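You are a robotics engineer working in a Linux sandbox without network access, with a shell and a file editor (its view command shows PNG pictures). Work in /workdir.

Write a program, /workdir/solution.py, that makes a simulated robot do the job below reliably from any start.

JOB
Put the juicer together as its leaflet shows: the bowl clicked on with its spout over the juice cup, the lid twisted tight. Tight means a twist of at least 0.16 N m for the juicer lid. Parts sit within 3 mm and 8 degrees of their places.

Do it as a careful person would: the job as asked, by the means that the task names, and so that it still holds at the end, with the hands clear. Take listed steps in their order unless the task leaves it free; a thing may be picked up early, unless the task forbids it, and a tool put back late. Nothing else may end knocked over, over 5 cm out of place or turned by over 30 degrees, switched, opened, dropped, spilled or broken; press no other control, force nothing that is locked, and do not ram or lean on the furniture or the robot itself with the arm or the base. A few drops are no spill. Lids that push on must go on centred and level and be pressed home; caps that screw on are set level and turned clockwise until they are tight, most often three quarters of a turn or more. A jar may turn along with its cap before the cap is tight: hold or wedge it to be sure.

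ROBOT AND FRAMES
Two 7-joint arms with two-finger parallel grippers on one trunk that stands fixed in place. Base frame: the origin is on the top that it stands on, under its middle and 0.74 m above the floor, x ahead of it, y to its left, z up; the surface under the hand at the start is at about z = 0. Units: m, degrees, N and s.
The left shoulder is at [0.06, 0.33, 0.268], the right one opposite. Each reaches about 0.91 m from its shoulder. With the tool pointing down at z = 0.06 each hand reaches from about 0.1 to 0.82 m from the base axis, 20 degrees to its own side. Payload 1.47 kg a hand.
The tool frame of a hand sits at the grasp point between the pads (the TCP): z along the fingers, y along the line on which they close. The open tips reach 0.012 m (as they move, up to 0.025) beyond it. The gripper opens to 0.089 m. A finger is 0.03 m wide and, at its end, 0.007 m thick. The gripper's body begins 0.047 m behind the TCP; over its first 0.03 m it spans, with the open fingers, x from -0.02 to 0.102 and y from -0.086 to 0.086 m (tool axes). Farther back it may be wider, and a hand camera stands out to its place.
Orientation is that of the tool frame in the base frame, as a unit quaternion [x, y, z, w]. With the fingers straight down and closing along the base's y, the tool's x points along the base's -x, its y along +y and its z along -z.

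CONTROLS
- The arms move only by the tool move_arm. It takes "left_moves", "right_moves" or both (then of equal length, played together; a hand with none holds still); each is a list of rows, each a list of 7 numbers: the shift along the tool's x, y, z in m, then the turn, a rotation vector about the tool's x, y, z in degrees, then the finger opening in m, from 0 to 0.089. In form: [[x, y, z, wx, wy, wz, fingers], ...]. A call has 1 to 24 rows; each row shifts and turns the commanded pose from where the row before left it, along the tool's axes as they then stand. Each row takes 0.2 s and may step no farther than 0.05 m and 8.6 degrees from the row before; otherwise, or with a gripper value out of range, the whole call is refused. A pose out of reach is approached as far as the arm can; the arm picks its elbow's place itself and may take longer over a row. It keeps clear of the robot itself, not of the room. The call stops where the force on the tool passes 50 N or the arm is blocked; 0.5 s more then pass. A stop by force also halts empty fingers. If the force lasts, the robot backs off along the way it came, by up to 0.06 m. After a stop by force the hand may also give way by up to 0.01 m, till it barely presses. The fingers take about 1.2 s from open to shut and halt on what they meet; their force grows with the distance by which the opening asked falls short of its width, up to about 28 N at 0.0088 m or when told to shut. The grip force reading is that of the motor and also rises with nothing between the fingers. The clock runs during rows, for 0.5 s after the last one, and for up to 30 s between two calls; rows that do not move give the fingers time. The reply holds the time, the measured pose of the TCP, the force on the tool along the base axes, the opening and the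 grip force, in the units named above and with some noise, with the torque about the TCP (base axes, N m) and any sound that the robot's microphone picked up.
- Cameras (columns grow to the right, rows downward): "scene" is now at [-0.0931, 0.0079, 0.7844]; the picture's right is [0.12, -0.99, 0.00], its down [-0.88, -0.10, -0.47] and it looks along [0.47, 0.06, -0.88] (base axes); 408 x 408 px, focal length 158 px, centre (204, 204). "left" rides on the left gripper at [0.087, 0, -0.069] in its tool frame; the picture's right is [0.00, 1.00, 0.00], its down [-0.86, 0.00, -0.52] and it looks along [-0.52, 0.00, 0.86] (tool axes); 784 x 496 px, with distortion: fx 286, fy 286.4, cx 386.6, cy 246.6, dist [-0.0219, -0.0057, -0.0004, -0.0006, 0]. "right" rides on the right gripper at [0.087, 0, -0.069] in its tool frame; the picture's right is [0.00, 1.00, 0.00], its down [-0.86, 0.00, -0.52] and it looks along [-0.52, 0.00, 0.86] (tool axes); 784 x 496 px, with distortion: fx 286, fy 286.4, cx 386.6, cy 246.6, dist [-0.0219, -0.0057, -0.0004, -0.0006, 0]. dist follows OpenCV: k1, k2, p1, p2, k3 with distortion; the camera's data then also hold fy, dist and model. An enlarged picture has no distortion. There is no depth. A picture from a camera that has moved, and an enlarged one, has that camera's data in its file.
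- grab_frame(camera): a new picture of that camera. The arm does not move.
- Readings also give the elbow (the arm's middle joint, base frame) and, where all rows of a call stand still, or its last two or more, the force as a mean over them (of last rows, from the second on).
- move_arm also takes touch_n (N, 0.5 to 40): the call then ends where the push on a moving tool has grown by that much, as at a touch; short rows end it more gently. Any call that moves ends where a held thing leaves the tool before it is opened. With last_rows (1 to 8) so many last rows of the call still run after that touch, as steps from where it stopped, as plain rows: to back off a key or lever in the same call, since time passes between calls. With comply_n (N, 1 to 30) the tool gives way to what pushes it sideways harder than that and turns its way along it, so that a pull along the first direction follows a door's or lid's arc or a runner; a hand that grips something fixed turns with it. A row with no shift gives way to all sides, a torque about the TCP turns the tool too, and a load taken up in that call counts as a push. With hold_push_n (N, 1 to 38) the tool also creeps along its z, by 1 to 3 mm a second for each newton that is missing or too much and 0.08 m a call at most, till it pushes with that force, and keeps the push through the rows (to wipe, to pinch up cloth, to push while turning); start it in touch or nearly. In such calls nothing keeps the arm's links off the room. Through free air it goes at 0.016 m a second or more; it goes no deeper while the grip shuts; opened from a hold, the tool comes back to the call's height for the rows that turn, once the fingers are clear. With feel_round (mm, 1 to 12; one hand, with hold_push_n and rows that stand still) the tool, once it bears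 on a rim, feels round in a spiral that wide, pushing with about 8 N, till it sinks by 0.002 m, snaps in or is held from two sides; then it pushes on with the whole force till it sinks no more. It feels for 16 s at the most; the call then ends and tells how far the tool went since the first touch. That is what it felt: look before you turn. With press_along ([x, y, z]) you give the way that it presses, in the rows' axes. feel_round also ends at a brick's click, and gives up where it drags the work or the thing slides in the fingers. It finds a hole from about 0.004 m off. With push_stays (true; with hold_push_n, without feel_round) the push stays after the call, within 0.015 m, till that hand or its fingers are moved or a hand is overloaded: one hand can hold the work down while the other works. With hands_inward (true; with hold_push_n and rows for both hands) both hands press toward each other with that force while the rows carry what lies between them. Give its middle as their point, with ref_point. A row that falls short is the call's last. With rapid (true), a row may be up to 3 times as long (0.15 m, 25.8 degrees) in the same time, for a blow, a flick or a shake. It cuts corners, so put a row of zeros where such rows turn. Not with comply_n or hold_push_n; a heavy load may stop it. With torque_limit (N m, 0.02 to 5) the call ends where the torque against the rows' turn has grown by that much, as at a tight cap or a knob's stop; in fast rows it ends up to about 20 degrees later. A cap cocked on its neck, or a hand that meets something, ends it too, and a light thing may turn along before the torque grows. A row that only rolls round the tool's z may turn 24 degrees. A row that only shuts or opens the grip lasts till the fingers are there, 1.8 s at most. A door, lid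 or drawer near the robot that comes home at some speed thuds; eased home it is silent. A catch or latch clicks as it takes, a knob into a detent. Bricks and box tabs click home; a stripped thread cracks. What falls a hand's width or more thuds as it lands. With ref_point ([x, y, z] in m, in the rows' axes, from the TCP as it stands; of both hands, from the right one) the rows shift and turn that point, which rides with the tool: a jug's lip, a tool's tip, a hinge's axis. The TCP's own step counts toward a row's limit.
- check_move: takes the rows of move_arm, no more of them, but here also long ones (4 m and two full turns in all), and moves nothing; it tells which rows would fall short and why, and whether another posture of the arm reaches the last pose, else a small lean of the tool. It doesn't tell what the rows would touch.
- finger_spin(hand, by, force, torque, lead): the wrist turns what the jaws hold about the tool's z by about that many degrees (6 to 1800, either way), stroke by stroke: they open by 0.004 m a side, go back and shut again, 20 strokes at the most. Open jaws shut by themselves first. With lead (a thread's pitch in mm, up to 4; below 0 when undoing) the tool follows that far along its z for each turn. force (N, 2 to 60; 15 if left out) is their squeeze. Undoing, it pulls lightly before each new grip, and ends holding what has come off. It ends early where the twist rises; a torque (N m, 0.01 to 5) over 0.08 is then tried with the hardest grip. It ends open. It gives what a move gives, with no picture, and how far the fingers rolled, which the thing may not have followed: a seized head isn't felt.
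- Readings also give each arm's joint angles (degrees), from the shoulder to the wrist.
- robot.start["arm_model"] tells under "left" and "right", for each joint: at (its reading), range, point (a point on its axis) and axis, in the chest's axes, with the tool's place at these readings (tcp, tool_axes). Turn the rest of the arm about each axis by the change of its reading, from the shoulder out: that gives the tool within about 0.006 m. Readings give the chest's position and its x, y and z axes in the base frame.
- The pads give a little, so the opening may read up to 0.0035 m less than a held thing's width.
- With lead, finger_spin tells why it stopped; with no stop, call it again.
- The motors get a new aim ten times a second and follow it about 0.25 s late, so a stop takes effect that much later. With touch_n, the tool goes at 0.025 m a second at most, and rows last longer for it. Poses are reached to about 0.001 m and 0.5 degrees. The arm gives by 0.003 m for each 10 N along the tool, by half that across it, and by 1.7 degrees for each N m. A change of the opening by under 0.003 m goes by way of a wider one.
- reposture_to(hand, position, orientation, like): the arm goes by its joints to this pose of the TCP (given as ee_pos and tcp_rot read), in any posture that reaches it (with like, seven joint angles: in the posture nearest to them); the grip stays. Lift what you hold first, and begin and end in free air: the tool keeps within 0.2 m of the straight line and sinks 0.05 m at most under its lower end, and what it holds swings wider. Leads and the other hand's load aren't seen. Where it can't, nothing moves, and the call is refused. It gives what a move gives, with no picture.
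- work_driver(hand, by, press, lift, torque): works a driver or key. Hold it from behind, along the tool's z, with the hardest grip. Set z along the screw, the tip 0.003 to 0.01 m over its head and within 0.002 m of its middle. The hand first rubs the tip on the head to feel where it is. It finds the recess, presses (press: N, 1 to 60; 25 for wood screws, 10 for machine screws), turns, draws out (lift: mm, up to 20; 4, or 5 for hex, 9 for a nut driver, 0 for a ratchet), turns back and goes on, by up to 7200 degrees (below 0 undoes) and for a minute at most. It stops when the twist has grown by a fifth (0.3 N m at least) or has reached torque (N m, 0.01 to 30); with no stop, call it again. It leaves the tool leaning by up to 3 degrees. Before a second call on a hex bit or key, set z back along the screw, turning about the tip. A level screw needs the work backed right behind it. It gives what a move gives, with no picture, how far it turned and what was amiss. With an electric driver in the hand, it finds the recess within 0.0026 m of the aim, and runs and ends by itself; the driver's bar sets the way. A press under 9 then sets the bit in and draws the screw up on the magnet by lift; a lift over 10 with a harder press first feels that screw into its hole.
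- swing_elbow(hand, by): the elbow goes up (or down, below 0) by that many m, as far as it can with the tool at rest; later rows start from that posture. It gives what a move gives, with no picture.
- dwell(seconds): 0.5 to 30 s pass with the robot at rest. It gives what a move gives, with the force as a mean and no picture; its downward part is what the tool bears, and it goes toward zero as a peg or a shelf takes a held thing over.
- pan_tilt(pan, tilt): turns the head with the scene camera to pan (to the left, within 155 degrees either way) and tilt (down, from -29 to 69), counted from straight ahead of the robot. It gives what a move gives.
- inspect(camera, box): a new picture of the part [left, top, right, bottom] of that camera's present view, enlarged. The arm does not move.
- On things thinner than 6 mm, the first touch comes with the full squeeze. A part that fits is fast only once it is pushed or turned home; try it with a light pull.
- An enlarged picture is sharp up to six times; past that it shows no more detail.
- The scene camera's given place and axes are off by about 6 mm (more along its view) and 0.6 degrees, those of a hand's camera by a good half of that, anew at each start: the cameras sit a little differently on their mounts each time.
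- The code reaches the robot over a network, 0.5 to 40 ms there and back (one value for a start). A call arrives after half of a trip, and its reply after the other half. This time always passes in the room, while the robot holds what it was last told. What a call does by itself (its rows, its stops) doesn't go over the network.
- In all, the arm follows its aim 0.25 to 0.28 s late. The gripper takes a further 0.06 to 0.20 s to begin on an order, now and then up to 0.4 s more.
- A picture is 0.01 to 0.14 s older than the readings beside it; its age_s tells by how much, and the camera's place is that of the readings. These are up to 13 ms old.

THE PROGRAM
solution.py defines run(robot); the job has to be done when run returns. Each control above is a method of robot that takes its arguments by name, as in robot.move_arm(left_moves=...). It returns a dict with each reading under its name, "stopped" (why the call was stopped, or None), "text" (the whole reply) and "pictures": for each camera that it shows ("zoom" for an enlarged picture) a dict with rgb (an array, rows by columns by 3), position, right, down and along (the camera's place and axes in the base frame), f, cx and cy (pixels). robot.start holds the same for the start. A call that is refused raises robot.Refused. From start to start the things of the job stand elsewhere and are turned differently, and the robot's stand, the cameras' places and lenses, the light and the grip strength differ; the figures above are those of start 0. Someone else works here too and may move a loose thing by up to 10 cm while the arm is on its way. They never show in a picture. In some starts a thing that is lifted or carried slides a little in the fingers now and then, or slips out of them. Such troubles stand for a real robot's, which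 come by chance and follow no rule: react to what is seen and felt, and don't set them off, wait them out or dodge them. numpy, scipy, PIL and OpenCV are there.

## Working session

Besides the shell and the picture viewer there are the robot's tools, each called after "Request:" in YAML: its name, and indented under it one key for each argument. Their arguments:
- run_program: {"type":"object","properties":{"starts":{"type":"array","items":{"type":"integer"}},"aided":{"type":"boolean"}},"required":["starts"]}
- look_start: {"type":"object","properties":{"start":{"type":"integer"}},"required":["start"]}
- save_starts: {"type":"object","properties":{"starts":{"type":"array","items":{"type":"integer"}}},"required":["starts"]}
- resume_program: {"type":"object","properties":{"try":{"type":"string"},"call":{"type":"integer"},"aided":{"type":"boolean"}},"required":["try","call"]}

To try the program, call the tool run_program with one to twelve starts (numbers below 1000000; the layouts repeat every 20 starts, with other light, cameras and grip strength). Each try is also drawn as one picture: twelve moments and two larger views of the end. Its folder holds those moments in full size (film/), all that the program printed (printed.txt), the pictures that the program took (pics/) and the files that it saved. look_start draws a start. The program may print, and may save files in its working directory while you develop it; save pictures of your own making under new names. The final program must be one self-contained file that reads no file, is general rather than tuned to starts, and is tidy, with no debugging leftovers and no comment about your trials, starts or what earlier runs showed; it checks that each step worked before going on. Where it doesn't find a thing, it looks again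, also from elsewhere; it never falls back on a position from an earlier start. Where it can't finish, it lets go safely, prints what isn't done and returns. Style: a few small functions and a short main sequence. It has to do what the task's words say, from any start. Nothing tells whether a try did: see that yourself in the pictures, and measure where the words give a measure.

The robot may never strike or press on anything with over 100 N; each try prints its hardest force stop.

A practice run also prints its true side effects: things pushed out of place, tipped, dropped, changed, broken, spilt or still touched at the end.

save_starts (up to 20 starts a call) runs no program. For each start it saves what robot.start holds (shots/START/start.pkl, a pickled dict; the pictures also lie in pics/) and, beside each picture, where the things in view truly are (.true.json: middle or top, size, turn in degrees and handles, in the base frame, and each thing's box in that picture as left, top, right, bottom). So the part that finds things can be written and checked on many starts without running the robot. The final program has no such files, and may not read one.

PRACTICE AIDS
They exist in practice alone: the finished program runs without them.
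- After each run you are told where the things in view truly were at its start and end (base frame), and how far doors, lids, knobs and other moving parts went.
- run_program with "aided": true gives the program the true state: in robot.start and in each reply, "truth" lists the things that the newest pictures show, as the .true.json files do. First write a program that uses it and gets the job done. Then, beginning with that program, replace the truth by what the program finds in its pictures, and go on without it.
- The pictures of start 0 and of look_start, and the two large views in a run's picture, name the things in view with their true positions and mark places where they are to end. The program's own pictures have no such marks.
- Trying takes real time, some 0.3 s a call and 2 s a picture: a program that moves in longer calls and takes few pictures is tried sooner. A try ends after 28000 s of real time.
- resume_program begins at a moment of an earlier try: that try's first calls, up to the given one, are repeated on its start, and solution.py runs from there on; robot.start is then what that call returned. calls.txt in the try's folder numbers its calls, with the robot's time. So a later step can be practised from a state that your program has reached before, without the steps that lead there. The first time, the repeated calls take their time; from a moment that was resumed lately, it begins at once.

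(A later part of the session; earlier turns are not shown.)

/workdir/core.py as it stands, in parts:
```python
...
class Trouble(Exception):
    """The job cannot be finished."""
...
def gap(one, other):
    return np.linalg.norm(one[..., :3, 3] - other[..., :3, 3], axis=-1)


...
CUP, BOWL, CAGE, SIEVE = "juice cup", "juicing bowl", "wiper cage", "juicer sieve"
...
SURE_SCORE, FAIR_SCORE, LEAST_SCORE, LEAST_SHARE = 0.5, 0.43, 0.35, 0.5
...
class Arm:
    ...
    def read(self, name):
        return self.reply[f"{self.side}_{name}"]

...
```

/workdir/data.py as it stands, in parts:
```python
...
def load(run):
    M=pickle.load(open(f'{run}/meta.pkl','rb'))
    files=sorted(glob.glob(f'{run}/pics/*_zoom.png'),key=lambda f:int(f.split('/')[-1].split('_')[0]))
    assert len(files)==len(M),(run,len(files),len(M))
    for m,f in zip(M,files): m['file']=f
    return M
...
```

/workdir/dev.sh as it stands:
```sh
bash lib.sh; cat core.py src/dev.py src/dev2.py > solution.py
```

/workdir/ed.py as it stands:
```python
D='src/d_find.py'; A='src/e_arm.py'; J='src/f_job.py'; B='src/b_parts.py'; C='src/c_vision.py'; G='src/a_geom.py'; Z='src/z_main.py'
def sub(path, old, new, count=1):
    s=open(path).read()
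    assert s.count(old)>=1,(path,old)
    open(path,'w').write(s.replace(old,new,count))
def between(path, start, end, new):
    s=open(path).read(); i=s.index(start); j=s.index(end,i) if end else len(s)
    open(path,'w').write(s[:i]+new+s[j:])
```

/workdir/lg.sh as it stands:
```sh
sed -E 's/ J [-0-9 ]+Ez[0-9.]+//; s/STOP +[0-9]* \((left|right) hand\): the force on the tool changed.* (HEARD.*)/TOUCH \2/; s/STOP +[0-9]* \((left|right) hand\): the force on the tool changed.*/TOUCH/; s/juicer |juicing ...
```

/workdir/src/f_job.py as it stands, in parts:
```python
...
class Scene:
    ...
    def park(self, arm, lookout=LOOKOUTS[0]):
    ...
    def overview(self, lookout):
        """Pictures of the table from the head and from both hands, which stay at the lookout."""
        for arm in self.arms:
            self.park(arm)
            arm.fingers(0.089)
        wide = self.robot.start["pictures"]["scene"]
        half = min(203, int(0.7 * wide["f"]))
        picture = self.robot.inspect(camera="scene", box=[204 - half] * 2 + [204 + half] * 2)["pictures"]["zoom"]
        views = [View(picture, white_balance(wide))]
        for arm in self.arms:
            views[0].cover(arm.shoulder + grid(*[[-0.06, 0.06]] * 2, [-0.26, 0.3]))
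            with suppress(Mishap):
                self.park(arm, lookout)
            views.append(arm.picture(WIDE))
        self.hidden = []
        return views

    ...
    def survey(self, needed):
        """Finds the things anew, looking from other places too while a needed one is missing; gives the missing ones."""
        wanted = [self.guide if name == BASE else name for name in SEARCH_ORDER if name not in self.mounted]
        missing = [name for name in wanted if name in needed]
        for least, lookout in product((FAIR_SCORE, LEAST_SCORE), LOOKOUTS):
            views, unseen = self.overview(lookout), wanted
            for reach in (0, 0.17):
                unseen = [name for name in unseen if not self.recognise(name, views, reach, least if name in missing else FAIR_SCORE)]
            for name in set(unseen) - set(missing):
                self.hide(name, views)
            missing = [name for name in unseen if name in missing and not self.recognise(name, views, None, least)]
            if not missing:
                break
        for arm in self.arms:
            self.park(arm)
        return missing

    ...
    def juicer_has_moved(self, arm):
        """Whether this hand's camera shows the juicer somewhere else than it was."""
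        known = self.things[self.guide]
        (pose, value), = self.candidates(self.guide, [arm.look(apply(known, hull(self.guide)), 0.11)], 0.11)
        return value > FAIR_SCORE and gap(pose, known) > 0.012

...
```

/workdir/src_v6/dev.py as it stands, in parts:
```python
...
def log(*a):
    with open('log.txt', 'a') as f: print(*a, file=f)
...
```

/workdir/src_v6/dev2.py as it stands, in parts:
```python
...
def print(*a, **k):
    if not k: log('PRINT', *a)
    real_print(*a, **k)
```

Request:
run_program:
  starts: [85,80,74,93]
  aided: true

```text
start 85: the program ran to its end; ended at 1118 s after 865 calls; force stops 5, the hardest at 51 N; side effects: none; picture: runs/041_start85/film.png
truly, at the start (base frame, m): juicer base middle [0.294, 0.204, 0.066], turned -116.0 degrees; wiper cage middle [0.408, 0.548, 0.042], turned -23.0 degrees; juicer sieve middle [0.498, -0.208, 0.043], turned -46.0 degrees; auger middle [0.327, -0.303, 0.043], turned -45.0 degrees; pusher middle [0.276, 0.513, 0.042], turned -20.0 degrees; juice cup middle [0.245, 0.382, 0.037], turned 120.0 degrees; juicing bowl middle [0.292, -0.082, 0.045], turned -30.0 degrees; juicer lid middle [0.453, 0.4, 0.041], turned -90.0 degrees; left juicer tray middle [0.358, 0.465, 0.006], turned -90.0 degrees; juicer leaflet middle [0.546, 0.1, 0.133], turned -90.0 degrees; right juicer tray middle [0.37, -0.268, 0.006], turned -89.0 degrees
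truly, at the end (base frame, m): juicer base middle [0.302, 0.19, 0.066], turned -120.0 degrees; wiper cage middle [0.208, 0.087, 0.063], turned 6.0 degrees; juicer sieve middle [0.207, 0.089, 0.061], turned -22.0 degrees; pusher middle [0.307, 0.267, 0.026], turned -49.0 degrees; juice cup middle [0.246, 0.221, 0.042], turned 80.0 degrees; juicing bowl middle [0.204, 0.097, 0.035], turned 19.0 degrees; juicer lid middle [0.214, 0.025, 0.049], turned -179.0 degrees; right juicer tray middle [0.37, -0.268, 0.006], turned -89.0 degrees; left juicer tray middle [0.358, 0.466, 0.006], turned -90.0 degrees
the juicer has been moved; trying again
the juice cup is in place
the juicing bowl is in place
the juicer has been moved; trying again
the wiper cage is in place
the juicer sieve is in place
the auger is in place
the juicer lid is in place
the juicer is not where it was; trying again
the juicer is not where it was; trying again
the pusher needs another grip; trying again
the left hand did not get through; trying again
the fingers met something at the pusher; trying again
the right hand did not get through; trying again
the left hand did not get through; trying again
the fingers met something at the pusher; trying again
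the fingers met something at the pusher; trying again
the fingers met something at the pusher; trying again
the fingers met something at the pusher; trying again
the fingers met something at the pusher; trying again
Not done: pusher, as the pusher could not be put in

start 80: the program ran to its end; ended at 568 s after 360 calls; force stops 0; side effects: none; picture: runs/041_start80/film.png
truly, at the start (base frame, m): juicer base middle [0.271, -0.068, 0.066], turned -114.0 degrees; wiper cage middle [0.26, 0.393, 0.042], turned 152.0 degrees; juicer sieve middle [0.412, -0.4, 0.043], turned -85.0 degrees; auger middle [0.219, -0.237, 0.043], turned 93.0 degrees; pusher middle [0.202, 0.509, 0.042], turned 73.0 degrees; juice cup middle [0.282, 0.111, 0.033], turned 53.0 degrees; juicing bowl middle [0.378, -0.281, 0.047], turned -85.0 degrees; juicer lid middle [0.403, 0.35, 0.041], turned -90.0 degrees; juicer leaflet middle [0.496, 0.05, 0.133], turned -90.0 degrees; right juicer tray middle [0.306, -0.333, 0.006], turned -85.0 degrees
truly, at the end (base frame, m): juicer base middle [0.271, -0.068, 0.066], turned -114.0 degrees; wiper cage middle [0.304, -0.083, 0.142], turned 75.0 degrees; juicer sieve middle [0.304, -0.085, 0.143], turned -13.0 degrees; pusher middle [0.305, -0.083, 0.225], turned -75.0 degrees; juice cup middle [0.212, -0.042, 0.042], turned 106.0 degrees; juicing bowl middle [0.274, -0.09, 0.143], turned -115.0 degrees; juicer lid middle [0.304, -0.083, 0.21], turned 82.0 degrees; left juicer tray middle [0.308, 0.415, 0.006], turned -90.0 degrees; right juicer tray middle [0.306, -0.333, 0.006], turned -85.0 degrees
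the juicer has been moved; trying again
the juice cup is in place
the juicing bowl is in place
the juicer has been moved; trying again
the wiper cage is in place
the juicer sieve has left the fingers; trying again
the juicer sieve is in place
the auger is in place
the juicer lid is in place
the juicer has been moved; trying again
the pusher is in place

start 74: the program ran to its end; ended at 553 s after 338 calls; force stops 0; side effects: none; picture: runs/041_start74/film.png
truly, at the start (base frame, m): juicer base middle [0.212, -0.012, 0.066], turned 5.0 degrees; wiper cage middle [0.418, 0.479, 0.042], turned -90.0 degrees; juicer sieve middle [0.446, -0.371, 0.043], turned 41.0 degrees; auger middle [0.218, -0.373, 0.043], turned 54.0 degrees; pusher middle [0.209, 0.396, 0.042], turned 142.0 degrees; juice cup middle [0.345, 0.056, 0.033], turned 102.0 degrees; juicing bowl middle [0.293, -0.24, 0.047], turned 95.0 degrees; juicer lid middle [0.236, 0.185, 0.037], turned -171.0 degrees; juicer leaflet middle [0.496, 0.05, 0.133], turned -90.0 degrees; right juicer tray middle [0.323, -0.326, 0.006], turned -93.0 degrees
truly, at the end (base frame, m): juicer base middle [0.212, -0.012, 0.066], turned 5.0 degrees; wiper cage middle [0.208, 0.024, 0.142], turned 158.0 degrees; juicer sieve middle [0.207, 0.024, 0.143], turned 121.0 degrees; pusher middle [0.209, 0.024, 0.225], turned 72.0 degrees; juice cup middle [0.218, -0.074, 0.042], turned 11.0 degrees; juicing bowl middle [0.23, 0.002, 0.143], turned 6.0 degrees; juicer lid middle [0.209, 0.024, 0.21], turned 120.0 degrees; right juicer tray middle [0.323, -0.326, 0.006], turned -93.0 degrees; left juicer tray middle [0.308, 0.415, 0.006], turned -90.0 degrees
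the juicer has been moved; trying again
the juice cup is in place
the juicing bowl is in place
the juicer has been moved; trying again
the wiper cage is in place
the juicer sieve is in place
the auger is in place
the juicer lid is in place
the juicer has been moved; trying again
the pusher is in place

start 93: the program ran to its end; ended at 568 s after 351 calls; force stops 0; side effects: none; picture: runs/041_start93/film.png
truly, at the start (base frame, m): juicer base middle [0.247, 0.011, 0.066], turned 128.0 degrees; wiper cage middle [0.458, 0.53, 0.042], turned -90.0 degrees; juicer sieve middle [0.248, -0.356, 0.043], turned 32.0 degrees; auger middle [0.302, -0.254, 0.043], turned 92.0 degrees; pusher middle [0.277, 0.18, 0.038], turned 85.0 degrees; juice cup middle [0.333, 0.295, 0.033], turned -41.0 degrees; juicing bowl middle [0.45, -0.283, 0.047], turned -20.0 degrees; juicer lid middle [0.453, 0.4, 0.041], turned -90.0 degrees; juicer leaflet middle [0.546, 0.1, 0.133], turned -90.0 degrees; right juicer tray middle [0.359, -0.274, 0.006], turned -89.0 degrees
truly, at the end (base frame, m): juicer base middle [0.247, 0.011, 0.066], turned 128.0 degrees; wiper cage middle [0.217, -0.011, 0.142], turned 160.0 degrees; juicer sieve middle [0.217, -0.011, 0.143], turned 123.0 degrees; pusher middle [0.219, -0.011, 0.226], turned 37.0 degrees; juice cup middle [0.298, 0.051, 0.042], turned -47.0 degrees; juicing bowl middle [0.226, 0.019, 0.143], turned 128.0 degrees; juicer lid middle [0.218, -0.011, 0.211], turned 86.0 degrees; left juicer tray middle [0.358, 0.465, 0.006], turned -90.0 degrees; right juicer tray middle [0.359, -0.274, 0.006], turned -89.0 degrees
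the juicer has been moved; trying again
the juice cup is in place
the juicing bowl is in place
the juicer has been moved; trying again
the wiper cage is in place
the juicer sieve is in place
the auger is in place
the juicer lid is in place
the juicer has been moved; trying again
the pusher is in place
```

```bash
cd /workdir && W=150 bash lg.sh runs/041_start85 | awk '/FORCED/{n++} n==3' | grep -vE "lift_elbow|SLOW|FORCED" | cut -c1-140 | head -34; echo; grep -h -B1 -A1 "FIND.* 0.11 " runs/041_*/log.txt | grep FIND | awk '{print $3,$5}' | sort | awk '{a[$1]=a[$1]" "$2} END{for(k in a) print k,a[k]}'
```

```text
  FIND lid 0.11 0.42 (327.5 188.2 172.4 y159 t0.0) d(0.5 0.2 -1.6) Tt0
296 487s l grasp>fingers (276.0 513.2 88.9 y-138 t0.0) F [0.1, -0.1, 0.2] Tz 0.01 w48.7  
297 488s l  (274.7 514.0 109.0 y-138 t0.0) F [-0.6, 0.2, -0.5] Tz 0.02 w48.7  
  LOAD pusher (274.9 514.2 24.5 y52 t0.1) d(-0.1 0.1 0.5) Tt0 0.92 3 slid 0.6
  MOVED base [0.294, 0.204, 0.066] [0.287, 0.199, 0.066] 0
299 493s l lower>size_up>travel (327.9 225.9 363.8 y144 t0.2) F [0.4, -0.1, -0.6] Tz -0.02 w48.7  HEARD pop, thud
  JUICER False d(-14.2 -68.4 0.0) dy-5.9 !! Tt0 0.4 3
  FIND lid 0.17 0.20 (340.0 195.1 173.5 y-164 t0.0) d(126.0 170.1 161.5) !! Tt104
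    EXAM lid 0.13 (337.7 195.1 172.1 y-164 t0.0) d(123.7 170.1 160.1) !! Tt104
PRINT the is not where it was; trying again
305 499s l rest_load>put_down>travel (320.5 260.1 127.8 y153 t1.3) F [-1.5, 0.3, 1.5] Tz 0.0 w49.1 STOP  13 (left hand): the force on the to
306 501s l rest_load>put_down>travel (243.5 388.3 111.7 y-160 t0.3) F [-0.7, 0.1, -0.4] Tz 0.03 w49.1  
  LOAD pusher (208.5 375.4 59.4 y30 t32.7) d(-9.1 0.1 -2.7) !! Tt30 0.66 53 slid 49.6
308 504s l rest_load>put_down (247.0 389.8 104.0 y-160 t10.5) F [0.6, 0.0, -0.8] Tz -0.02 w49.1  
309 505s l rest_load>put_down (248.3 389.9 103.7 y-160 t11.0) F [0.2, -0.4, 1.1] Tz 0.0 w49.1  
310 506s l let_go>fingers (248.3 389.8 103.7 y-160 t11.0) F [0.0, -0.1, 0.1] Tz 0.0 w53.3  
311 507s l let_go>fingers (248.3 389.8 103.6 y-160 t11.0) F [-0.8, 0.5, -0.6] Tz 0.01 w63.9  
312 509s l let_go (238.6 385.9 162.5 y-160 t11.1) F [-0.5, -0.1, 0.4] Tz 0.0 w63.9  
313 511s l survey>overview>park>travel (430.2 459.9 421.6 y-180 t7.8) F [-0.4, -0.4, 0.6] Tz -0.01 w63.9  
315 514s l survey>overview>fingers (429.6 459.7 420.4 y-180 t7.8) F [0.8, 0.3, -0.6] Tz -0.02 w88.6  
316 516s r survey>overview>fingers (428.9 -297.4 420.9 y180 t7.9) F [0.8, -0.1, 0.0] Tz 0.02 w89.1  
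  FIND lid 0 0.06 (301.1 128.1 172.6 y120 t0.0) d(87.1 103.1 160.6) !! Tt104
  FIND pusher 0 0.28 (239.8 391.7 44.2 y105 t21.9) d(12.2 2.1 37.4) !! Tt0
    EXAM pusher 0.38 (240.0 390.9 43.8 y114 t21.9) d(12.2 2.1 37.1) !! Tt0
  FIND lid 0.17 0.20 (371.3 277.2 173.5 y177 t0.0) d(157.3 252.2 161.5) !! Tt104
  FIND pusher 0.17 0.73 (238.9 392.9 0.5 y-131 t0.0) d(-2.1 -1.1 -3.5) !! Tt0
    EXAM pusher 0.74 (241.1 396.4 0.3 y-37 t0.0) d(0.1 2.4 -3.7) !! Tt0
PLAN pusher left 0 (241.1 396.4 0.3 y-37 t0.0) lean 0
325 522s l approach>approach>travel (242.2 396.6 154.3 y-157 t0.2) F [-1.2, 0.7, 0.0] Tz -0.01 w72.5  
  SIGHT pusher (239.7 393.3 3.3 y-37 t0.0) d(-1.3 -0.7 -0.7) Tt0 0.9 6
327 524s l approach>approach (241.2 393.7 158.7 y-157 t0.2) F [-0.9, 0.3, 0.0] Tz 0.03 w72.5  
328 526s l approach>approach (239.5 393.5 123.4 y-157 t0.1) F [0.6, -0.8, 0.2] Tz 0.01 w72.5  
329 528s l approach>approach (240.5 395.1 88.5 y-157 t0.2) F [1.6, -1.0, -0.1] Tz 0.0 w72.5  
  FIND lid 0.11 0.21 (380.2 24.5 172.3 y149 t0.0) d(166.2 -0.5 160.3) !! Tt104

base  0.43 0.44 0.48 0.50 0.52 0.57 0.57 0.67
lid  0.21 0.23 0.42 0.66 0.69 0.71
bowl  0.11 0.46 0.47 0.48 0.49 0.50 0.51 0.51 0.51 0.53 0.54 0.54 0.54 0.54 0.56 0.57 0.59 0.61 0.80
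```

```bash
cd /workdir && cat > gs.py <<'E'
import glob,re
for r in sorted(glob.glob('runs/03[4-9]_*')):
    try: L=open(r+'/log.txt').read().split('\n')
    except: continue
    g='juicer base'; n=0; out=[]; ex=[]
    for i,l in enumerate(L):
        if 'bowl is in place' in l: g='juicing bowl'
        if 'lid is in place' in l: g='juicer lid'
        if l.startswith('  FIND %s 0 '%g):
            nx=L[i+1]; ex.append(l.split()[4]+('>'+nx.split()[3] if 'EXAM '+g in nx else ''))
    if ex: print(r[5:],*ex)
E
python gs.py | cut -c1-150 | head -40
```

```text
034_start56 0.41>0.71
034_start67 0.06 0.08 0.06 0.06 0.24>0.28 0.24>0.21 0.24>0.34 0.22>0.25 0.25>0.21 0.25>0.33
037_start74 0.11 0.48>0.61
037_start78 0.27>0.46 0.28>0.48
037_start82 0.44>0.58 0.44>0.58 0.45>0.58 0.44>0.57 0.46>0.56 0.46>0.58 0.45>0.58
038_start80 0.12
```

```bash
cd /workdir && python - <<'E'
from ed import *
sub(J,"return value > FAIR_SCORE and gap(pose, known) > 0.012","return value > 0.3 and gap(pose, known) > 0.012")
sub(J,"""        missing = [name for name in wanted if name in needed]
""","""        popped = [self.guide] if BOWL in self.mounted and not self.clicked else []
        missing = [name for name in wanted if name in [*needed, *popped]]
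""")
sub(J,"""        for arm in self.arms:
            self.park(arm)
        return missing
""","""        if set(popped) & set(missing):
            del self.mounted[1:]
            raise Trouble("the juicer has come apart")
        for arm in self.arms:
            self.park(arm)
        return missing
""")
E
bash dev.sh
```

```text
(no output)
```

Request:
run_program:
  starts: [94,95,96,97,98,99,100,101,102,103,104,105]
  aided: true

```text
start 94: the program ran to its end; ended at 453 s after 265 calls; force stops 0; side effects: none; picture: runs/042_start94/film.png
truly, at the start (base frame, m): juicer base middle [0.212, -0.012, 0.066], turned 5.0 degrees; wiper cage middle [0.418, 0.479, 0.042], turned -90.0 degrees; juicer sieve middle [0.446, -0.371, 0.043], turned 41.0 degrees; auger middle [0.218, -0.373, 0.043], turned 54.0 degrees; pusher middle [0.209, 0.396, 0.042], turned 142.0 degrees; juice cup middle [0.345, 0.056, 0.033], turned 102.0 degrees; juicing bowl middle [0.293, -0.24, 0.047], turned 95.0 degrees; juicer lid middle [0.236, 0.185, 0.037], turned -171.0 degrees; juicer leaflet middle [0.496, 0.05, 0.133], turned -90.0 degrees; right juicer tray middle [0.323, -0.326, 0.006], turned -93.0 degrees
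truly, at the end (base frame, m): juicer base middle [0.212, -0.012, 0.066], turned 5.0 degrees; wiper cage middle [0.209, 0.024, 0.142], turned 177.0 degrees; juicer sieve middle [0.208, 0.023, 0.143], turned 123.0 degrees; pusher middle [0.208, 0.025, 0.225], turned 49.0 degrees; juice cup middle [0.219, -0.076, 0.042], turned -177.0 degrees; juicing bowl middle [0.23, 0.002, 0.143], turned 6.0 degrees; juicer lid middle [0.209, 0.024, 0.21], turned 110.0 degrees; right juicer tray middle [0.323, -0.326, 0.006], turned -93.0 degrees; left juicer tray middle [0.308, 0.415, 0.006], turned -90.0 degrees
the juice cup is in place
the juicing bowl is in place
the wiper cage is in place
the juicer sieve is in place
the auger is in place
the juicer lid is in place
the pusher is in place

start 95: the program ran to its end; ended at 470 s after 283 calls; force stops 0; side effects: none; picture: runs/042_start95/film.png
truly, at the start (base frame, m): juicer base middle [0.246, 0.135, 0.066], turned -70.0 degrees; wiper cage middle [0.194, 0.511, 0.042], turned -101.0 degrees; juicer sieve middle [0.205, -0.36, 0.043], turned -126.0 degrees; auger middle [0.255, -0.039, 0.039], turned -125.0 degrees; pusher middle [0.34, 0.528, 0.042], turned -73.0 degrees; juice cup middle [0.249, 0.377, 0.037], turned -128.0 degrees; juicing bowl middle [0.256, -0.175, 0.047], turned 86.0 degrees; juicer lid middle [0.385, 0.389, 0.041], turned -88.0 degrees; juicer leaflet middle [0.496, 0.1, 0.133], turned -90.0 degrees; right juicer tray middle [0.308, -0.265, 0.006], turned -90.0 degrees; left juicer tray middle [0.308, 0.465, 0.006], turned -90.0 degrees
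truly, at the end (base frame, m): juicer base middle [0.246, 0.135, 0.066], turned -70.0 degrees; wiper cage middle [0.281, 0.147, 0.142], turned 163.0 degrees; juicer sieve middle [0.281, 0.146, 0.143], turned -160.0 degrees; pusher middle [0.28, 0.148, 0.225], turned -30.0 degrees; juice cup middle [0.186, 0.113, 0.042], turned 91.0 degrees; juicing bowl middle [0.263, 0.121, 0.143], turned -71.0 degrees; juicer lid middle [0.28, 0.147, 0.21], turned 95.0 degrees; left juicer tray middle [0.307, 0.465, 0.006], turned -90.0 degrees; right juicer tray middle [0.308, -0.265, 0.006], turned -90.0 degrees
the juice cup is in place
the juicing bowl is in place
the wiper cage is in place
the juicer sieve is in place
the auger is in place
the juicer lid is in place
the pusher is in place

start 96: the program ran to its end; ended at 476 s after 291 calls; force stops 0; side effects: none; picture: runs/042_start96/film.png
truly, at the start (base frame, m): juicer base middle [0.303, 0.102, 0.066], turned -117.0 degrees; wiper cage middle [0.454, 0.55, 0.042], turned -78.0 degrees; juicer sieve middle [0.28, -0.336, 0.043], turned 91.0 degrees; auger middle [0.577, -0.224, 0.039], turned -156.0 degrees; pusher middle [0.251, 0.56, 0.042], turned 38.0 degrees; juice cup middle [0.571, 0.385, 0.033], turned 22.0 degrees; juicing bowl middle [0.285, -0.175, 0.047], turned -169.0 degrees; juicer lid middle [0.395, 0.398, 0.041], turned -77.0 degrees; juicer leaflet middle [0.546, 0.1, 0.133], turned -90.0 degrees; right juicer tray middle [0.358, -0.265, 0.006], turned -90.0 degrees; left juicer tray middle [0.343, 0.472, 0.006], turned -91.0 degrees
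truly, at the end (base frame, m): juicer base middle [0.303, 0.102, 0.066], turned -117.0 degrees; wiper cage middle [0.335, 0.085, 0.142], turned -155.0 degrees; juicer sieve middle [0.334, 0.086, 0.143], turned 149.0 degrees; pusher middle [0.335, 0.084, 0.225], turned -22.0 degrees; juice cup middle [0.246, 0.131, 0.042], turned 78.0 degrees; juicing bowl middle [0.305, 0.079, 0.143], turned -118.0 degrees; juicer lid middle [0.335, 0.085, 0.21], turned 178.0 degrees; right juicer tray middle [0.358, -0.265, 0.006], turned -90.0 degrees; left juicer tray middle [0.343, 0.472, 0.006], turned -91.0 degrees
the juice cup is in place
the juicing bowl is in place
the wiper cage is in place
the juicer sieve is in place
the auger is in place
the juicer lid is in place
the fingers did not close on the pusher; trying again
the pusher is in place

start 97: the program ran to its end; ended at 622 s after 403 calls; force stops 0; side effects: none; picture: runs/042_start97/film.png
truly, at the start (base frame, m): juicer base middle [0.245, 0.06, 0.066], turned 123.0 degrees; wiper cage middle [0.441, 0.538, 0.042], turned -90.0 degrees; juicer sieve middle [0.483, -0.312, 0.043], turned -99.0 degrees; auger middle [0.243, -0.433, 0.039], turned -168.0 degrees; pusher middle [0.598, 0.442, 0.038], turned 99.0 degrees; juice cup middle [0.285, 0.41, 0.037], turned -14.0 degrees; juicing bowl middle [0.261, -0.228, 0.047], turned -12.0 degrees; juicer lid middle [0.436, 0.408, 0.041], turned -90.0 degrees; juicer leaflet middle [0.546, 0.1, 0.133], turned -90.0 degrees; left juicer tray middle [0.341, 0.473, 0.006], turned -90.0 degrees; right juicer tray middle [0.358, -0.265, 0.006], turned -90.0 degrees
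truly, at the end (base frame, m): juicer base middle [0.245, 0.06, 0.066], turned 123.0 degrees; wiper cage middle [0.214, 0.039, 0.142], turned 176.0 degrees; juicer sieve middle [0.214, 0.038, 0.143], turned -17.0 degrees; pusher middle [0.214, 0.04, 0.226], turned -40.0 degrees; juice cup middle [0.298, 0.094, 0.042], turned -26.0 degrees; juicing bowl middle [0.224, 0.069, 0.143], turned 123.0 degrees; juicer lid middle [0.214, 0.04, 0.211], turned 160.0 degrees; right juicer tray middle [0.356, -0.265, 0.006], turned -90.0 degrees; left juicer tray middle [0.341, 0.473, 0.006], turned -90.0 degrees
the juice cup is in place
the juicing bowl is in place
the wiper cage is in place
the juicer sieve has left the fingers; trying again
the juicer sieve has left the fingers; trying again
the juicer sieve is in place
the auger has left the fingers; trying again
the auger needs another grip; trying again
the auger is in place
the juicer lid is in place
the pusher needs another grip; trying again
the pusher is in place

start 98: the program ran to its end; ended at 2492 s after 1260 calls; force stops 0; side effects: none; picture: runs/042_start98/film.png
truly, at the start (base frame, m): juicer base middle [0.308, 0.036, 0.066], turned -74.0 degrees; wiper cage middle [0.462, 0.439, 0.042], turned -27.0 degrees; juicer sieve middle [0.403, -0.364, 0.043], turned 130.0 degrees; auger middle [0.293, -0.429, 0.039], turned -169.0 degrees; pusher middle [0.291, 0.547, 0.042], turned -124.0 degrees; juice cup middle [0.309, 0.45, 0.037], turned 57.0 degrees; juicing bowl middle [0.292, -0.169, 0.047], turned 104.0 degrees; juicer lid middle [0.35, 0.262, 0.037], turned -88.0 degrees; right juicer tray middle [0.358, -0.265, 0.006], turned -90.0 degrees; juicer leaflet middle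 [0.546, 0.1, 0.133], turned -90.0 degrees
truly, at the end (base frame, m): juicer base middle [0.308, 0.036, 0.066], turned -74.0 degrees; wiper cage middle [0.343, 0.046, 0.142], turned -87.0 degrees; juicer sieve middle [0.247, -0.182, 0.041], turned -27.0 degrees; auger middle [0.293, -0.429, 0.039], turned -169.0 degrees; pusher middle [0.291, 0.547, 0.042], turned -124.0 degrees; juice cup middle [0.247, 0.018, 0.042], turned -48.0 degrees; juicing bowl middle [0.325, 0.021, 0.143], turned -74.0 degrees; juicer lid middle [0.35, 0.262, 0.037], turned -88.0 degrees; left juicer tray middle [0.358, 0.465, 0.006], turned -90.0 degrees; right juicer tray middle [0.358, -0.265, 0.006], turned -90.0 degrees
the juice cup is in place
the juicing bowl is in place
the wiper cage is in place
the juicer sieve has left the fingers; trying again
no hand can take the juicer sieve where it seems to lie; looking again
no hand can take the juicer sieve where it seems to lie; looking again
no hand can take the juicer sieve where it seems to lie; looking again
no hand can take the juicer sieve where it seems to lie; looking again
no hand can take the juicer sieve where it seems to lie; looking again
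no hand can take the juicer sieve where it seems to lie; looking again
no hand can take the juicer sieve where it seems to lie; looking again
no hand can take the juicer sieve where it seems to lie; looking again
no hand can take the juicer sieve where it seems to lie; looking again
no hand can take the juicer sieve where it seems to lie; looking again
no hand can take the juicer sieve where it seems to lie; looking again
Not done: juicer sieve, auger, juicer lid, pusher, as the juicer sieve could not be put in

start 99: the program ran to its end; ended at 464 s after 274 calls; force stops 0; side effects: none; picture: runs/042_start99/film.png
truly, at the start (base frame, m): juicer base middle [0.298, 0.013, 0.066], turned 21.0 degrees; wiper cage middle [0.345, 0.26, 0.038], turned 1.0 degrees; juicer sieve middle [0.242, -0.19, 0.043], turned 120.0 degrees; auger middle [0.263, -0.316, 0.043], turned -34.0 degrees; pusher middle [0.583, 0.49, 0.038], turned -149.0 degrees; juice cup middle [0.244, 0.47, 0.037], turned -55.0 degrees; juicing bowl middle [0.453, -0.32, 0.047], turned 86.0 degrees; juicer lid middle [0.447, 0.407, 0.041], turned -90.0 degrees; juicer leaflet middle [0.546, 0.1, 0.133], turned -90.0 degrees; right juicer tray middle [0.325, -0.269, 0.006], turned -89.0 degrees
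truly, at the end (base frame, m): juicer base middle [0.298, 0.013, 0.066], turned 21.0 degrees; wiper cage middle [0.284, 0.047, 0.142], turned -37.0 degrees; juicer sieve middle [0.285, 0.047, 0.143], turned 139.0 degrees; pusher middle [0.284, 0.046, 0.225], turned 28.0 degrees; juice cup middle [0.321, -0.047, 0.042], turned -59.0 degrees; juicing bowl middle [0.311, 0.031, 0.143], turned 20.0 degrees; juicer lid middle [0.285, 0.047, 0.21], turned 167.0 degrees; left juicer tray middle [0.353, 0.473, 0.006], turned -90.0 degrees; right juicer tray middle [0.325, -0.269, 0.006], turned -89.0 degrees
the juice cup is in place
the juicing bowl is in place
the wiper cage is in place
the juicer sieve is in place
the auger is in place
the juicer lid is in place
the pusher is in place

start 100: the program ran to its end; ended at 419 s after 259 calls; force stops 0; side effects: none; picture: runs/042_start100/film.png
truly, at the start (base frame, m): juicer base middle [0.271, -0.068, 0.066], turned -114.0 degrees; wiper cage middle [0.26, 0.393, 0.042], turned 152.0 degrees; juicer sieve middle [0.412, -0.4, 0.043], turned -85.0 degrees; auger middle [0.219, -0.237, 0.043], turned 93.0 degrees; juice cup middle [0.282, 0.111, 0.033], turned 53.0 degrees; juicing bowl middle [0.378, -0.281, 0.047], turned -85.0 degrees; juicer lid middle [0.403, 0.35, 0.041], turned -90.0 degrees; juicer leaflet middle [0.496, 0.05, 0.133], turned -90.0 degrees; right juicer tray middle [0.306, -0.333, 0.006], turned -85.0 degrees
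truly, at the end (base frame, m): juicer base middle [0.271, -0.068, 0.066], turned -114.0 degrees; wiper cage middle [0.303, -0.083, 0.142], turned 69.0 degrees; juicer sieve middle [0.302, -0.083, 0.143], turned -31.0 degrees; pusher middle [0.305, -0.083, 0.226], turned 91.0 degrees; juice cup middle [0.211, -0.042, 0.042], turned 124.0 degrees; juicing bowl middle [0.274, -0.09, 0.143], turned -116.0 degrees; juicer lid middle [0.304, -0.083, 0.211], turned 95.0 degrees; right juicer tray middle [0.306, -0.333, 0.006], turned -85.0 degrees; left juicer tray middle [0.308, 0.415, 0.006], turned -90.0 degrees
the juice cup is in place
the juicing bowl is in place
the wiper cage is in place
the juicer sieve is in place
the auger is in place
the juicer lid is in place
the pusher is in place

start 101: the program ran to its end; ended at 444 s after 268 calls; force stops 0; side effects: none; picture: runs/042_start101/film.png
truly, at the start (base frame, m): juicer base middle [0.241, 0.175, 0.066], turned -31.0 degrees; wiper cage middle [0.366, 0.589, 0.042], turned -90.0 degrees; juicer sieve middle [0.445, -0.305, 0.043], turned -89.0 degrees; auger middle [0.177, -0.004, 0.039], turned -122.0 degrees; pusher middle [0.168, 0.494, 0.042], turned 107.0 degrees; juice cup middle [0.244, 0.601, 0.037], turned -9.0 degrees; juicing bowl middle [0.419, -0.184, 0.047], turned -89.0 degrees; juicer lid middle [0.362, 0.459, 0.041], turned -90.0 degrees; juicer leaflet middle [0.5, 0.139, 0.133], turned -90.0 degrees; right juicer tray middle [0.344, -0.232, 0.006], turned -89.0 degrees; left juicer tray middle [0.267, 0.523, 0.006], turned -90.0 degrees
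truly, at the end (base frame, m): juicer base middle [0.241, 0.175, 0.066], turned -31.0 degrees; wiper cage middle [0.259, 0.207, 0.142], turned -171.0 degrees; juicer sieve middle [0.258, 0.207, 0.143], turned -23.0 degrees; pusher middle [0.259, 0.206, 0.226], turned 13.0 degrees; juice cup middle [0.209, 0.12, 0.042], turned -62.0 degrees; juicing bowl middle [0.264, 0.176, 0.143], turned -30.0 degrees; juicer lid middle [0.26, 0.207, 0.211], turned 158.0 degrees; right juicer tray middle [0.344, -0.232, 0.006], turned -89.0 degrees
the juice cup is in place
the juicing bowl is in place
the wiper cage is in place
the juicer sieve is in place
the auger is in place
the juicer lid is in place
the pusher is in place

start 102: the program ran to its end; ended at 467 s after 287 calls; force stops 0; side effects: none; picture: runs/042_start102/film.png
truly, at the start (base frame, m): juicer base middle [0.315, 0.224, 0.066], turned 123.0 degrees; wiper cage middle [0.406, 0.594, 0.042], turned -17.0 degrees; juicer sieve middle [0.272, -0.3, 0.043], turned -91.0 degrees; auger middle [0.437, -0.142, 0.043], turned 87.0 degrees; pusher middle [0.301, 0.402, 0.042], turned 17.0 degrees; juice cup middle [0.244, 0.545, 0.037], turned 152.0 degrees; juicing bowl middle [0.257, -0.136, 0.047], turned 166.0 degrees; juicer lid middle [0.453, 0.45, 0.041], turned -90.0 degrees; laundry basket middle [0.253, 0.785, 0.055], turned -90.0 degrees; pink t-shirt middle [0.245, 0.796, 0.034], its own corners (two of the hem, then the upper outer ends) [[0.281, 0.736, 0.006], [0.26, 0.777, 0.005], [0.295, 0.873, 0.009], [0.154, 0.753, 0.005]], the middle of its top edge [0.201, 0.871, 0.013], 24% lying open; left juicer tray middle [0.358, 0.515, 0.006], turned -90.0 degrees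; blue striped towel middle [0.462, 0.791, 0.029], its own corners [[0.472, 0.844, 0.005], [0.425, 0.709, 0.005], [0.479, 0.754, 0.047], [0.537, 0.891, 0.014]], 21% lying open; right juicer tray middle [0.358, -0.215, 0.006], turned -90.0 degrees; green face cloth middle [0.071, 0.777, 0.018], its own corners [[0.039, 0.82, 0.005], [-0.017, 0.761, 0.005], [0.098, 0.679, 0.009], [0.163, 0.854, 0.005]], 42% lying open; juicer leaflet middle [0.546, 0.15, 0.133], turned -90.0 degrees
truly, at the end (base frame, m): juicer base middle [0.315, 0.224, 0.066], turned 123.0 degrees; wiper cage middle [0.284, 0.203, 0.142], turned -87.0 degrees; juicer sieve middle [0.283, 0.203, 0.143], turned -46.0 degrees; pusher middle [0.284, 0.203, 0.225], turned -29.0 degrees; juice cup middle [0.368, 0.258, 0.042], turned 129.0 degrees; juicing bowl middle [0.294, 0.233, 0.143], turned 122.0 degrees; juicer lid middle [0.284, 0.204, 0.21], turned 155.0 degrees; left juicer tray middle [0.358, 0.515, 0.006], turned -90.0 degrees; right juicer tray middle [0.358, -0.215, 0.006], turned -90.0 degrees
the juice cup is in place
the juicing bowl is in place
the wiper cage is in place
the juicer sieve is in place
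the auger is in place
the fingers did not close on the juicer lid; trying again
the juicer lid is in place
the pusher is in place

start 103: the program ran to its end; ended at 442 s after 269 calls; force stops 0; side effects: none; picture: runs/042_start103/film.png
truly, at the start (base frame, m): juicer base middle [0.293, 0.168, 0.066], turned -153.0 degrees; wiper cage middle [0.455, 0.528, 0.042], turned -92.0 degrees; juicer sieve middle [0.481, -0.365, 0.043], turned 144.0 degrees; auger middle [0.287, -0.423, 0.039], turned 135.0 degrees; pusher middle [0.268, 0.383, 0.042], turned 41.0 degrees; juice cup middle [0.324, 0.491, 0.037], turned 58.0 degrees; juicing bowl middle [0.321, -0.175, 0.047], turned 112.0 degrees; juicer lid middle [0.445, 0.399, 0.041], turned -92.0 degrees; right juicer tray middle [0.358, -0.265, 0.006], turned -90.0 degrees; juicer leaflet middle [0.546, 0.1, 0.133], turned -90.0 degrees
truly, at the end (base frame, m): juicer base middle [0.293, 0.168, 0.066], turned -154.0 degrees; wiper cage middle [0.308, 0.135, 0.142], turned -164.0 degrees; juicer sieve middle [0.307, 0.135, 0.143], turned -150.0 degrees; pusher middle [0.309, 0.136, 0.225], turned -9.0 degrees; juice cup middle [0.264, 0.224, 0.042], turned -40.0 degrees; juicing bowl middle [0.281, 0.149, 0.143], turned -154.0 degrees; juicer lid middle [0.309, 0.135, 0.21], turned 97.0 degrees; left juicer tray middle [0.352, 0.467, 0.006], turned -92.0 degrees; right juicer tray middle [0.358, -0.265, 0.006], turned -90.0 degrees
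the juice cup is in place
the juicing bowl is in place
the wiper cage is in place
the juicer sieve is in place
the auger is in place
the juicer lid is in place
the pusher is in place

start 104: the program ran to its end; ended at 462 s after 283 calls; force stops 0; side effects: none; picture: runs/042_start104/film.png
truly, at the start (base frame, m): juicer base middle [0.307, 0.217, 0.066], turned -104.0 degrees; wiper cage middle [0.467, 0.528, 0.042], turned -90.0 degrees; juicer sieve middle [0.441, -0.284, 0.043], turned -95.0 degrees; auger middle [0.295, -0.354, 0.043], turned 15.0 degrees; pusher middle [0.556, 0.559, 0.038], turned -174.0 degrees; juice cup middle [0.353, 0.389, 0.037], turned -127.0 degrees; juicing bowl middle [0.23, -0.004, 0.043], turned -141.0 degrees; juicer lid middle [0.462, 0.398, 0.041], turned -90.0 degrees; juicer leaflet middle [0.546, 0.1, 0.133], turned -90.0 degrees; left juicer tray middle [0.367, 0.463, 0.006], turned -90.0 degrees; blue striped towel middle [0.462, 0.741, 0.029], its own corners [[0.472, 0.794, 0.005], [0.425, 0.659, 0.005], [0.479, 0.704, 0.047], [0.537, 0.841, 0.014]], 21% lying open; right juicer tray middle [0.352, -0.287, 0.006], turned -84.0 degrees
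truly, at the end (base frame, m): juicer base middle [0.307, 0.217, 0.066], turned -104.0 degrees; wiper cage middle [0.342, 0.207, 0.142], turned -143.0 degrees; juicer sieve middle [0.341, 0.207, 0.143], turned -62.0 degrees; pusher middle [0.343, 0.207, 0.225], turned -111.0 degrees; juice cup middle [0.245, 0.232, 0.042], turned -172.0 degrees; juicing bowl middle [0.314, 0.195, 0.143], turned -103.0 degrees; juicer lid middle [0.342, 0.208, 0.21], turned 107.0 degrees; left juicer tray middle [0.367, 0.463, 0.006], turned -90.0 degrees; right juicer tray middle [0.352, -0.287, 0.006], turned -84.0 degrees
the juice cup is in place
the juicing bowl is in place
the wiper cage is in place
the juicer sieve has left the fingers; trying again
the juicer sieve is in place
the auger is in place
the juicer lid is in place
the pusher is in place

start 105: the program ran to its end; ended at 559 s after 359 calls; force stops 0; side effects: none; picture: runs/042_start105/film.png
truly, at the start (base frame, m): juicer base middle [0.294, 0.204, 0.066], turned -116.0 degrees; wiper cage middle [0.408, 0.548, 0.042], turned -23.0 degrees; juicer sieve middle [0.498, -0.208, 0.043], turned -46.0 degrees; auger middle [0.327, -0.303, 0.043], turned -45.0 degrees; pusher middle [0.276, 0.513, 0.042], turned -21.0 degrees; juice cup middle [0.245, 0.382, 0.037], turned 120.0 degrees; juicing bowl middle [0.292, -0.082, 0.045], turned -30.0 degrees; juicer lid middle [0.453, 0.4, 0.041], turned -90.0 degrees; juicer leaflet middle [0.546, 0.1, 0.133], turned -90.0 degrees; pink t-shirt middle [0.245, 0.746, 0.034], its own corners (two of the hem, then the upper outer ends) [[0.281, 0.686, 0.006], [0.26, 0.727, 0.005], [0.295, 0.823, 0.009], [0.154, 0.703, 0.005]], the middle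 of its top edge [0.201, 0.821, 0.013], 24% lying open; laundry basket middle [0.253, 0.735, 0.055], turned -90.0 degrees; green face cloth middle [0.071, 0.727, 0.018], its own corners [[0.039, 0.77, 0.005], [-0.017, 0.711, 0.005], [0.098, 0.629, 0.009], [0.163, 0.804, 0.005]], 42% lying open; blue striped towel middle [0.462, 0.741, 0.029], its own corners [[0.472, 0.794, 0.005], [0.425, 0.659, 0.005], [0.479, 0.704, 0.047], [0.537, 0.841, 0.014]], 21% lying open; right juicer tray middle [0.369, -0.268, 0.006], turned -89.0 degrees; left juicer tray middle [0.358, 0.465, 0.006], turned -90.0 degrees
truly, at the end (base frame, m): juicer base middle [0.294, 0.204, 0.066], turned -116.0 degrees; wiper cage middle [0.326, 0.188, 0.142], turned -95.0 degrees; juicer sieve middle [0.325, 0.187, 0.143], turned 62.0 degrees; pusher middle [0.326, 0.187, 0.225], turned -101.0 degrees; juice cup middle [0.236, 0.232, 0.042], turned 55.0 degrees; juicing bowl middle [0.297, 0.182, 0.143], turned -116.0 degrees; juicer lid middle [0.327, 0.188, 0.21], turned -162.0 degrees; right juicer tray middle [0.369, -0.268, 0.006], turned -88.0 degrees; left juicer tray middle [0.358, 0.465, 0.006], turned -90.0 degrees
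the juice cup lies otherwise than it seemed; trying again
the juice cup lies otherwise than it seemed; trying again
the juice cup needs another grip; trying again
the juice cup is in place
the juicing bowl is in place
the wiper cage is in place
the juicer sieve has left the fingers; trying again
the juicer sieve is in place
the auger is in place
the juicer lid has left the fingers; trying again
the juicer lid is in place
the pusher has left the fingers; trying again
the pusher is in place
```

```bash
cd /workdir; W=150 bash lg.sh runs/042_start98 | grep -B5 -A42 "has left" | grep -vE "lift_elbow|SLOW|overview|let_go" | cut -c1-140 | head -40
```

```text
  FIND bowl 0.11 0.60 (343.4 48.5 101.3 y58 t0.0) d(0.9 3.2 1.3) dy132.2 !! Tt0
143 264s r grasp>fingers (386.5 -325.8 94.1 y-159 t0.2) F [-1.2, 0.3, 0.2] Tz 0.0 w5.9  
144 264s r  (385.4 -325.4 115.3 y-159 t0.4) F [1.3, -0.2, 0.2] Tz -0.03 w5.9  
  LOAD sieve (399.6 -362.9 24.6 y-109 t0.8) d(-0.2 -0.4 -0.4) Tt1 0.92 3 slid 1.0
146 268s r lower>size_up>travel (395.3 -91.5 190.4 y-109 t0.5) F [0.3, -0.1, 1.0] Tz 0.0 w0.2 STOP  13 (right hand): the held thing left the
PRINT the sieve has left the fingers; trying again
  FIND sieve 0 0.04 (427.7 -68.9 -0.3 y-52 t0.0) d(180.7 113.1 -2.3) !! Tt79
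  FIND sieve 0.17 0.13 (264.9 -194.2 2.0 y-68 t0.0) d(17.9 -12.2 -0.0) !! Tt79
  FIND sieve 0.17 0.40 (273.5 -154.9 31.3 y177 t79.0) d(6.2 -5.4 -2.3) !! Tt79
    EXAM sieve 0.53 (266.6 -149.8 31.2 y116 t79.0) d(-0.7 -0.2 -2.3) Tt79
PRINT no hand can take the sieve where it seems to lie; looking again
PRINT no hand can take the sieve where it seems to lie; looking again
  FIND sieve 0.17 0.15 (241.1 -188.9 0.2 y136 t0.0) d(-5.9 -6.9 -1.8) !! Tt79
  FIND sieve 0.17 0.48 (267.1 -150.2 32.3 y-6 t79.0) d(-0.4 -0.6 -1.3) Tt79
    EXAM sieve 0.54 (265.5 -149.6 32.4 y65 t79.0) d(-1.4 -0.2 -1.2) Tt79
  FIND sieve 0.17 0.14 (241.7 -185.1 79.2 y45 t180.0) d(-5.3 -3.1 -0.8) !! Tt79
  FIND sieve 0.17 0.31 (259.1 -146.1 24.0 y117 t78.0) d(-7.3 3.1 -9.0) !! Tt79
    EXAM sieve 0.54 (266.1 -149.8 31.8 y116 t79.0) d(-1.0 -0.3 -1.8) Tt79
  FIND sieve None 0.22 (-5.2 -12.5 1.0 y-86 t0.0) d(-252.2 169.5 -1.0) !! Tt79
    EXAM sieve 0.14 (7.8 -51.7 30.8 y179 t79.0) d(-228.4 167.0 -2.8) !! Tt79
  FIND sieve None 0.46 (267.3 -151.5 30.7 y-30 t79.0) d(-0.3 -1.7 -2.9) !! Tt79
    EXAM sieve 0.57 (266.9 -150.3 31.4 y-44 t79.0) d(-0.6 -0.6 -2.2) Tt79
  FIND sieve None 0.18 (-13.3 -7.0 79.8 y34 t180.0) d(-260.3 175.0 -0.2) !! Tt79
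  FIND sieve None 0.26 (224.3 -215.4 42.8 y75 t100.8) d(-3.0 -0.6 -5.5) !! Tt79
    EXAM sieve 0.54 (266.1 -149.7 31.2 y-42 t79.0) d(-1.5 0.0 -2.4) Tt79
  FIND pusher 0 0.47 (288.9 548.9 0.9 y-110 t0.0) d(-2.1 1.9 -3.1) !! Tt0
    EXAM pusher 0.66 (289.2 549.5 0.9 y78 t0.0) d(-1.8 2.5 -3.1) !! Tt0
187 337s l survey>park>travel (430.9 459.4 419.5 y-180 t7.9) F [-0.4, -0.3, -0.3] Tz -0.03 w88.3  
188 339s r survey>park>travel (430.3 -298.9 418.2 y180 t8.0) F [0.3, 0.1, -0.4] Tz 0.01 w88.6  
PRINT no hand can take the sieve where it seems to lie; looking again
  FIND sieve 0.17 0.14 (228.6 -184.8 2.2 y-158 t0.0) d(-18.4 -2.8 0.2) !! Tt79
  FIND sieve 0.17 0.49 (267.7 -150.9 31.1 y116 t79.0) d(0.3 -1.2 -2.4) Tt79
```

```bash
cd /workdir && W=150 bash lg.sh runs/042_start105 | grep -vE "lift_elbow|SLOW|overview|let_go|calibrate|SIGHT base" | grep -E "cup|PRINT|MOVED" | cut -c1-140 | head -26
```

```text
  FIND cup None 0.47 (244.0 376.0 1.6 y-117 t0.0) d(-1.0 -6.0 -2.4) !! Tt0
    EXAM cup 0.85 (243.7 375.9 1.4 y-59 t0.0) d(-1.3 -6.1 -2.6) !! Tt0
PLAN cup right 0 (243.7 375.9 1.4 y-59 t0.0) lean 10
  SIGHT cup (244.1 382.2 3.6 y-59 t0.0) d(-0.9 0.2 -0.4) Tt0 0.93 7
PRINT the cup lies otherwise than it seemed; trying again
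PLAN cup left 0 (244.1 382.2 3.6 y-59 t0.0) lean 0
  SIGHT cup (244.5 381.7 3.5 y-59 t0.0) d(-0.5 -0.3 -0.5) Tt0 0.94 7
  LOAD cup (244.3 382.7 24.6 y-59 t0.1) d(-0.7 -0.3 -0.4) Tt0 0.93 3 slid 0.1
  LOAD cup (235.6 232.1 43.5 y-116 t0.2) d(-0.5 0.2 -0.5) Tt0 0.85 50 slid 0.2
  LOAD cup (233.9 231.6 20.3 y-116 t1.2) d(-1.4 1.5 -1.7) Tt0 0.77 53 slid 3.1
  ON cup ('(-0.4 -2.3 -1.7 y-0 t1.5)', 'd(-3.5 1.6 -3.7) !! Tt5', False) [0.69] 0.7 3
PLAN cup left 0 (234.6 232.7 7.3 y-116 t1.5) lean 0
  SIGHT cup (239.9 229.8 10.7 y-116 t4.6) d(-0.2 -0.5 -0.4) Tt5 0.87 7
PRINT the cup lies otherwise than it seemed; trying again
  ON cup ('(-0.3 3.6 1.4 y-0 t4.6)', 'd(-0.3 -0.3 -0.7) Tt5', False) [0.92] 0.92 3
PLAN cup right 0 (239.8 230.1 10.4 y-116 t4.6) lean 0
  SIGHT cup (239.8 230.4 10.6 y-116 t4.4) d(-0.1 -0.0 -0.5) Tt5 0.95 7
  LOAD cup (237.1 232.5 9.4 y-116 t0.1) d(-0.9 -0.5 0.4) Tt0 0.9 12 slid 22.9
PRINT the cup needs another grip; trying again
  ON cup ('(-0.5 -0.9 -0.4 y-0 t0.1)', 'd(-0.1 0.2 -0.4) Tt0', True) [0.94] 0.94 3
PRINT the cup is in place
PRINT the bowl is in place
PRINT the cage is in place
PRINT the sieve has left the fingers; trying again
PRINT the sieve is in place
PRINT the auger is in place
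```

```bash
cd /workdir && ls *.py | tr '\n' ' '; ls shots/0 shots/0/pics; python - <<'E'
import json
t=json.load(open('/workdir/shots/0/pics/000_scene.true.json'))
print(type(t), str(t)[:500])
E
```

```text
body.py core.py data.py dump.py e1.py e2.py e3.py e4.py e5.py e6.py ed.py fake.py gs.py js.py lib0.py mont.py mv.py ov.py rect.py rz.py sift.py solution.py t1.py t10.py t11.py t12.py t13.py t14.py t15.py t16.py t17.py t18.py t19.py t2.py t20.py t21.py t22.py t23.py t24.py t25.py t26.py t27.py t28.py t29.py t3.py t30.py t31.py t32.py t33.py t34.py t35.py t36.py t4.py t40.py t41.py t42.py t43.py t44.py t45.py t46.py t47.py t48.py t5.py t6.py t7.py t8.py t9.py t_head.py vis.py x1.py shots/0:
pics
start.pkl

shots/0/pics:
000_left.json
000_left.png
000_left.true.json
000_right.json
000_right.png
000_right.true.json
000_scene.json
000_scene.png
000_scene.true.json
<class 'dict'> {'time_s': 0.0, 'things': [{'name': 'juicer base', 'centre': [0.271, -0.068, 0.066], 'size': [0.126, 0.199, 0.131], 'yaw': -114.0, 'tilt': 0, 'foot_top_z': [0.0, 0.131], 'box': [212, 190, 244, 232]}, {'name': 'wiper cage', 'centre': [0.26, 0.393, 0.042], 'size': [0.096, 0.096, 0.076], 'yaw': 152.0, 'tilt': 0, 'foot_top_z': [0.004, 0.08], 'box': [129, 191, 152, 214]}, {'name': 'juicer sieve', 'centre': [0.412, -0.4, 0.043], 'size': [0.087, 0.087, 0.078], 'yaw': -85.0, 'tilt': 0, 'foot_top_z': [0.
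```

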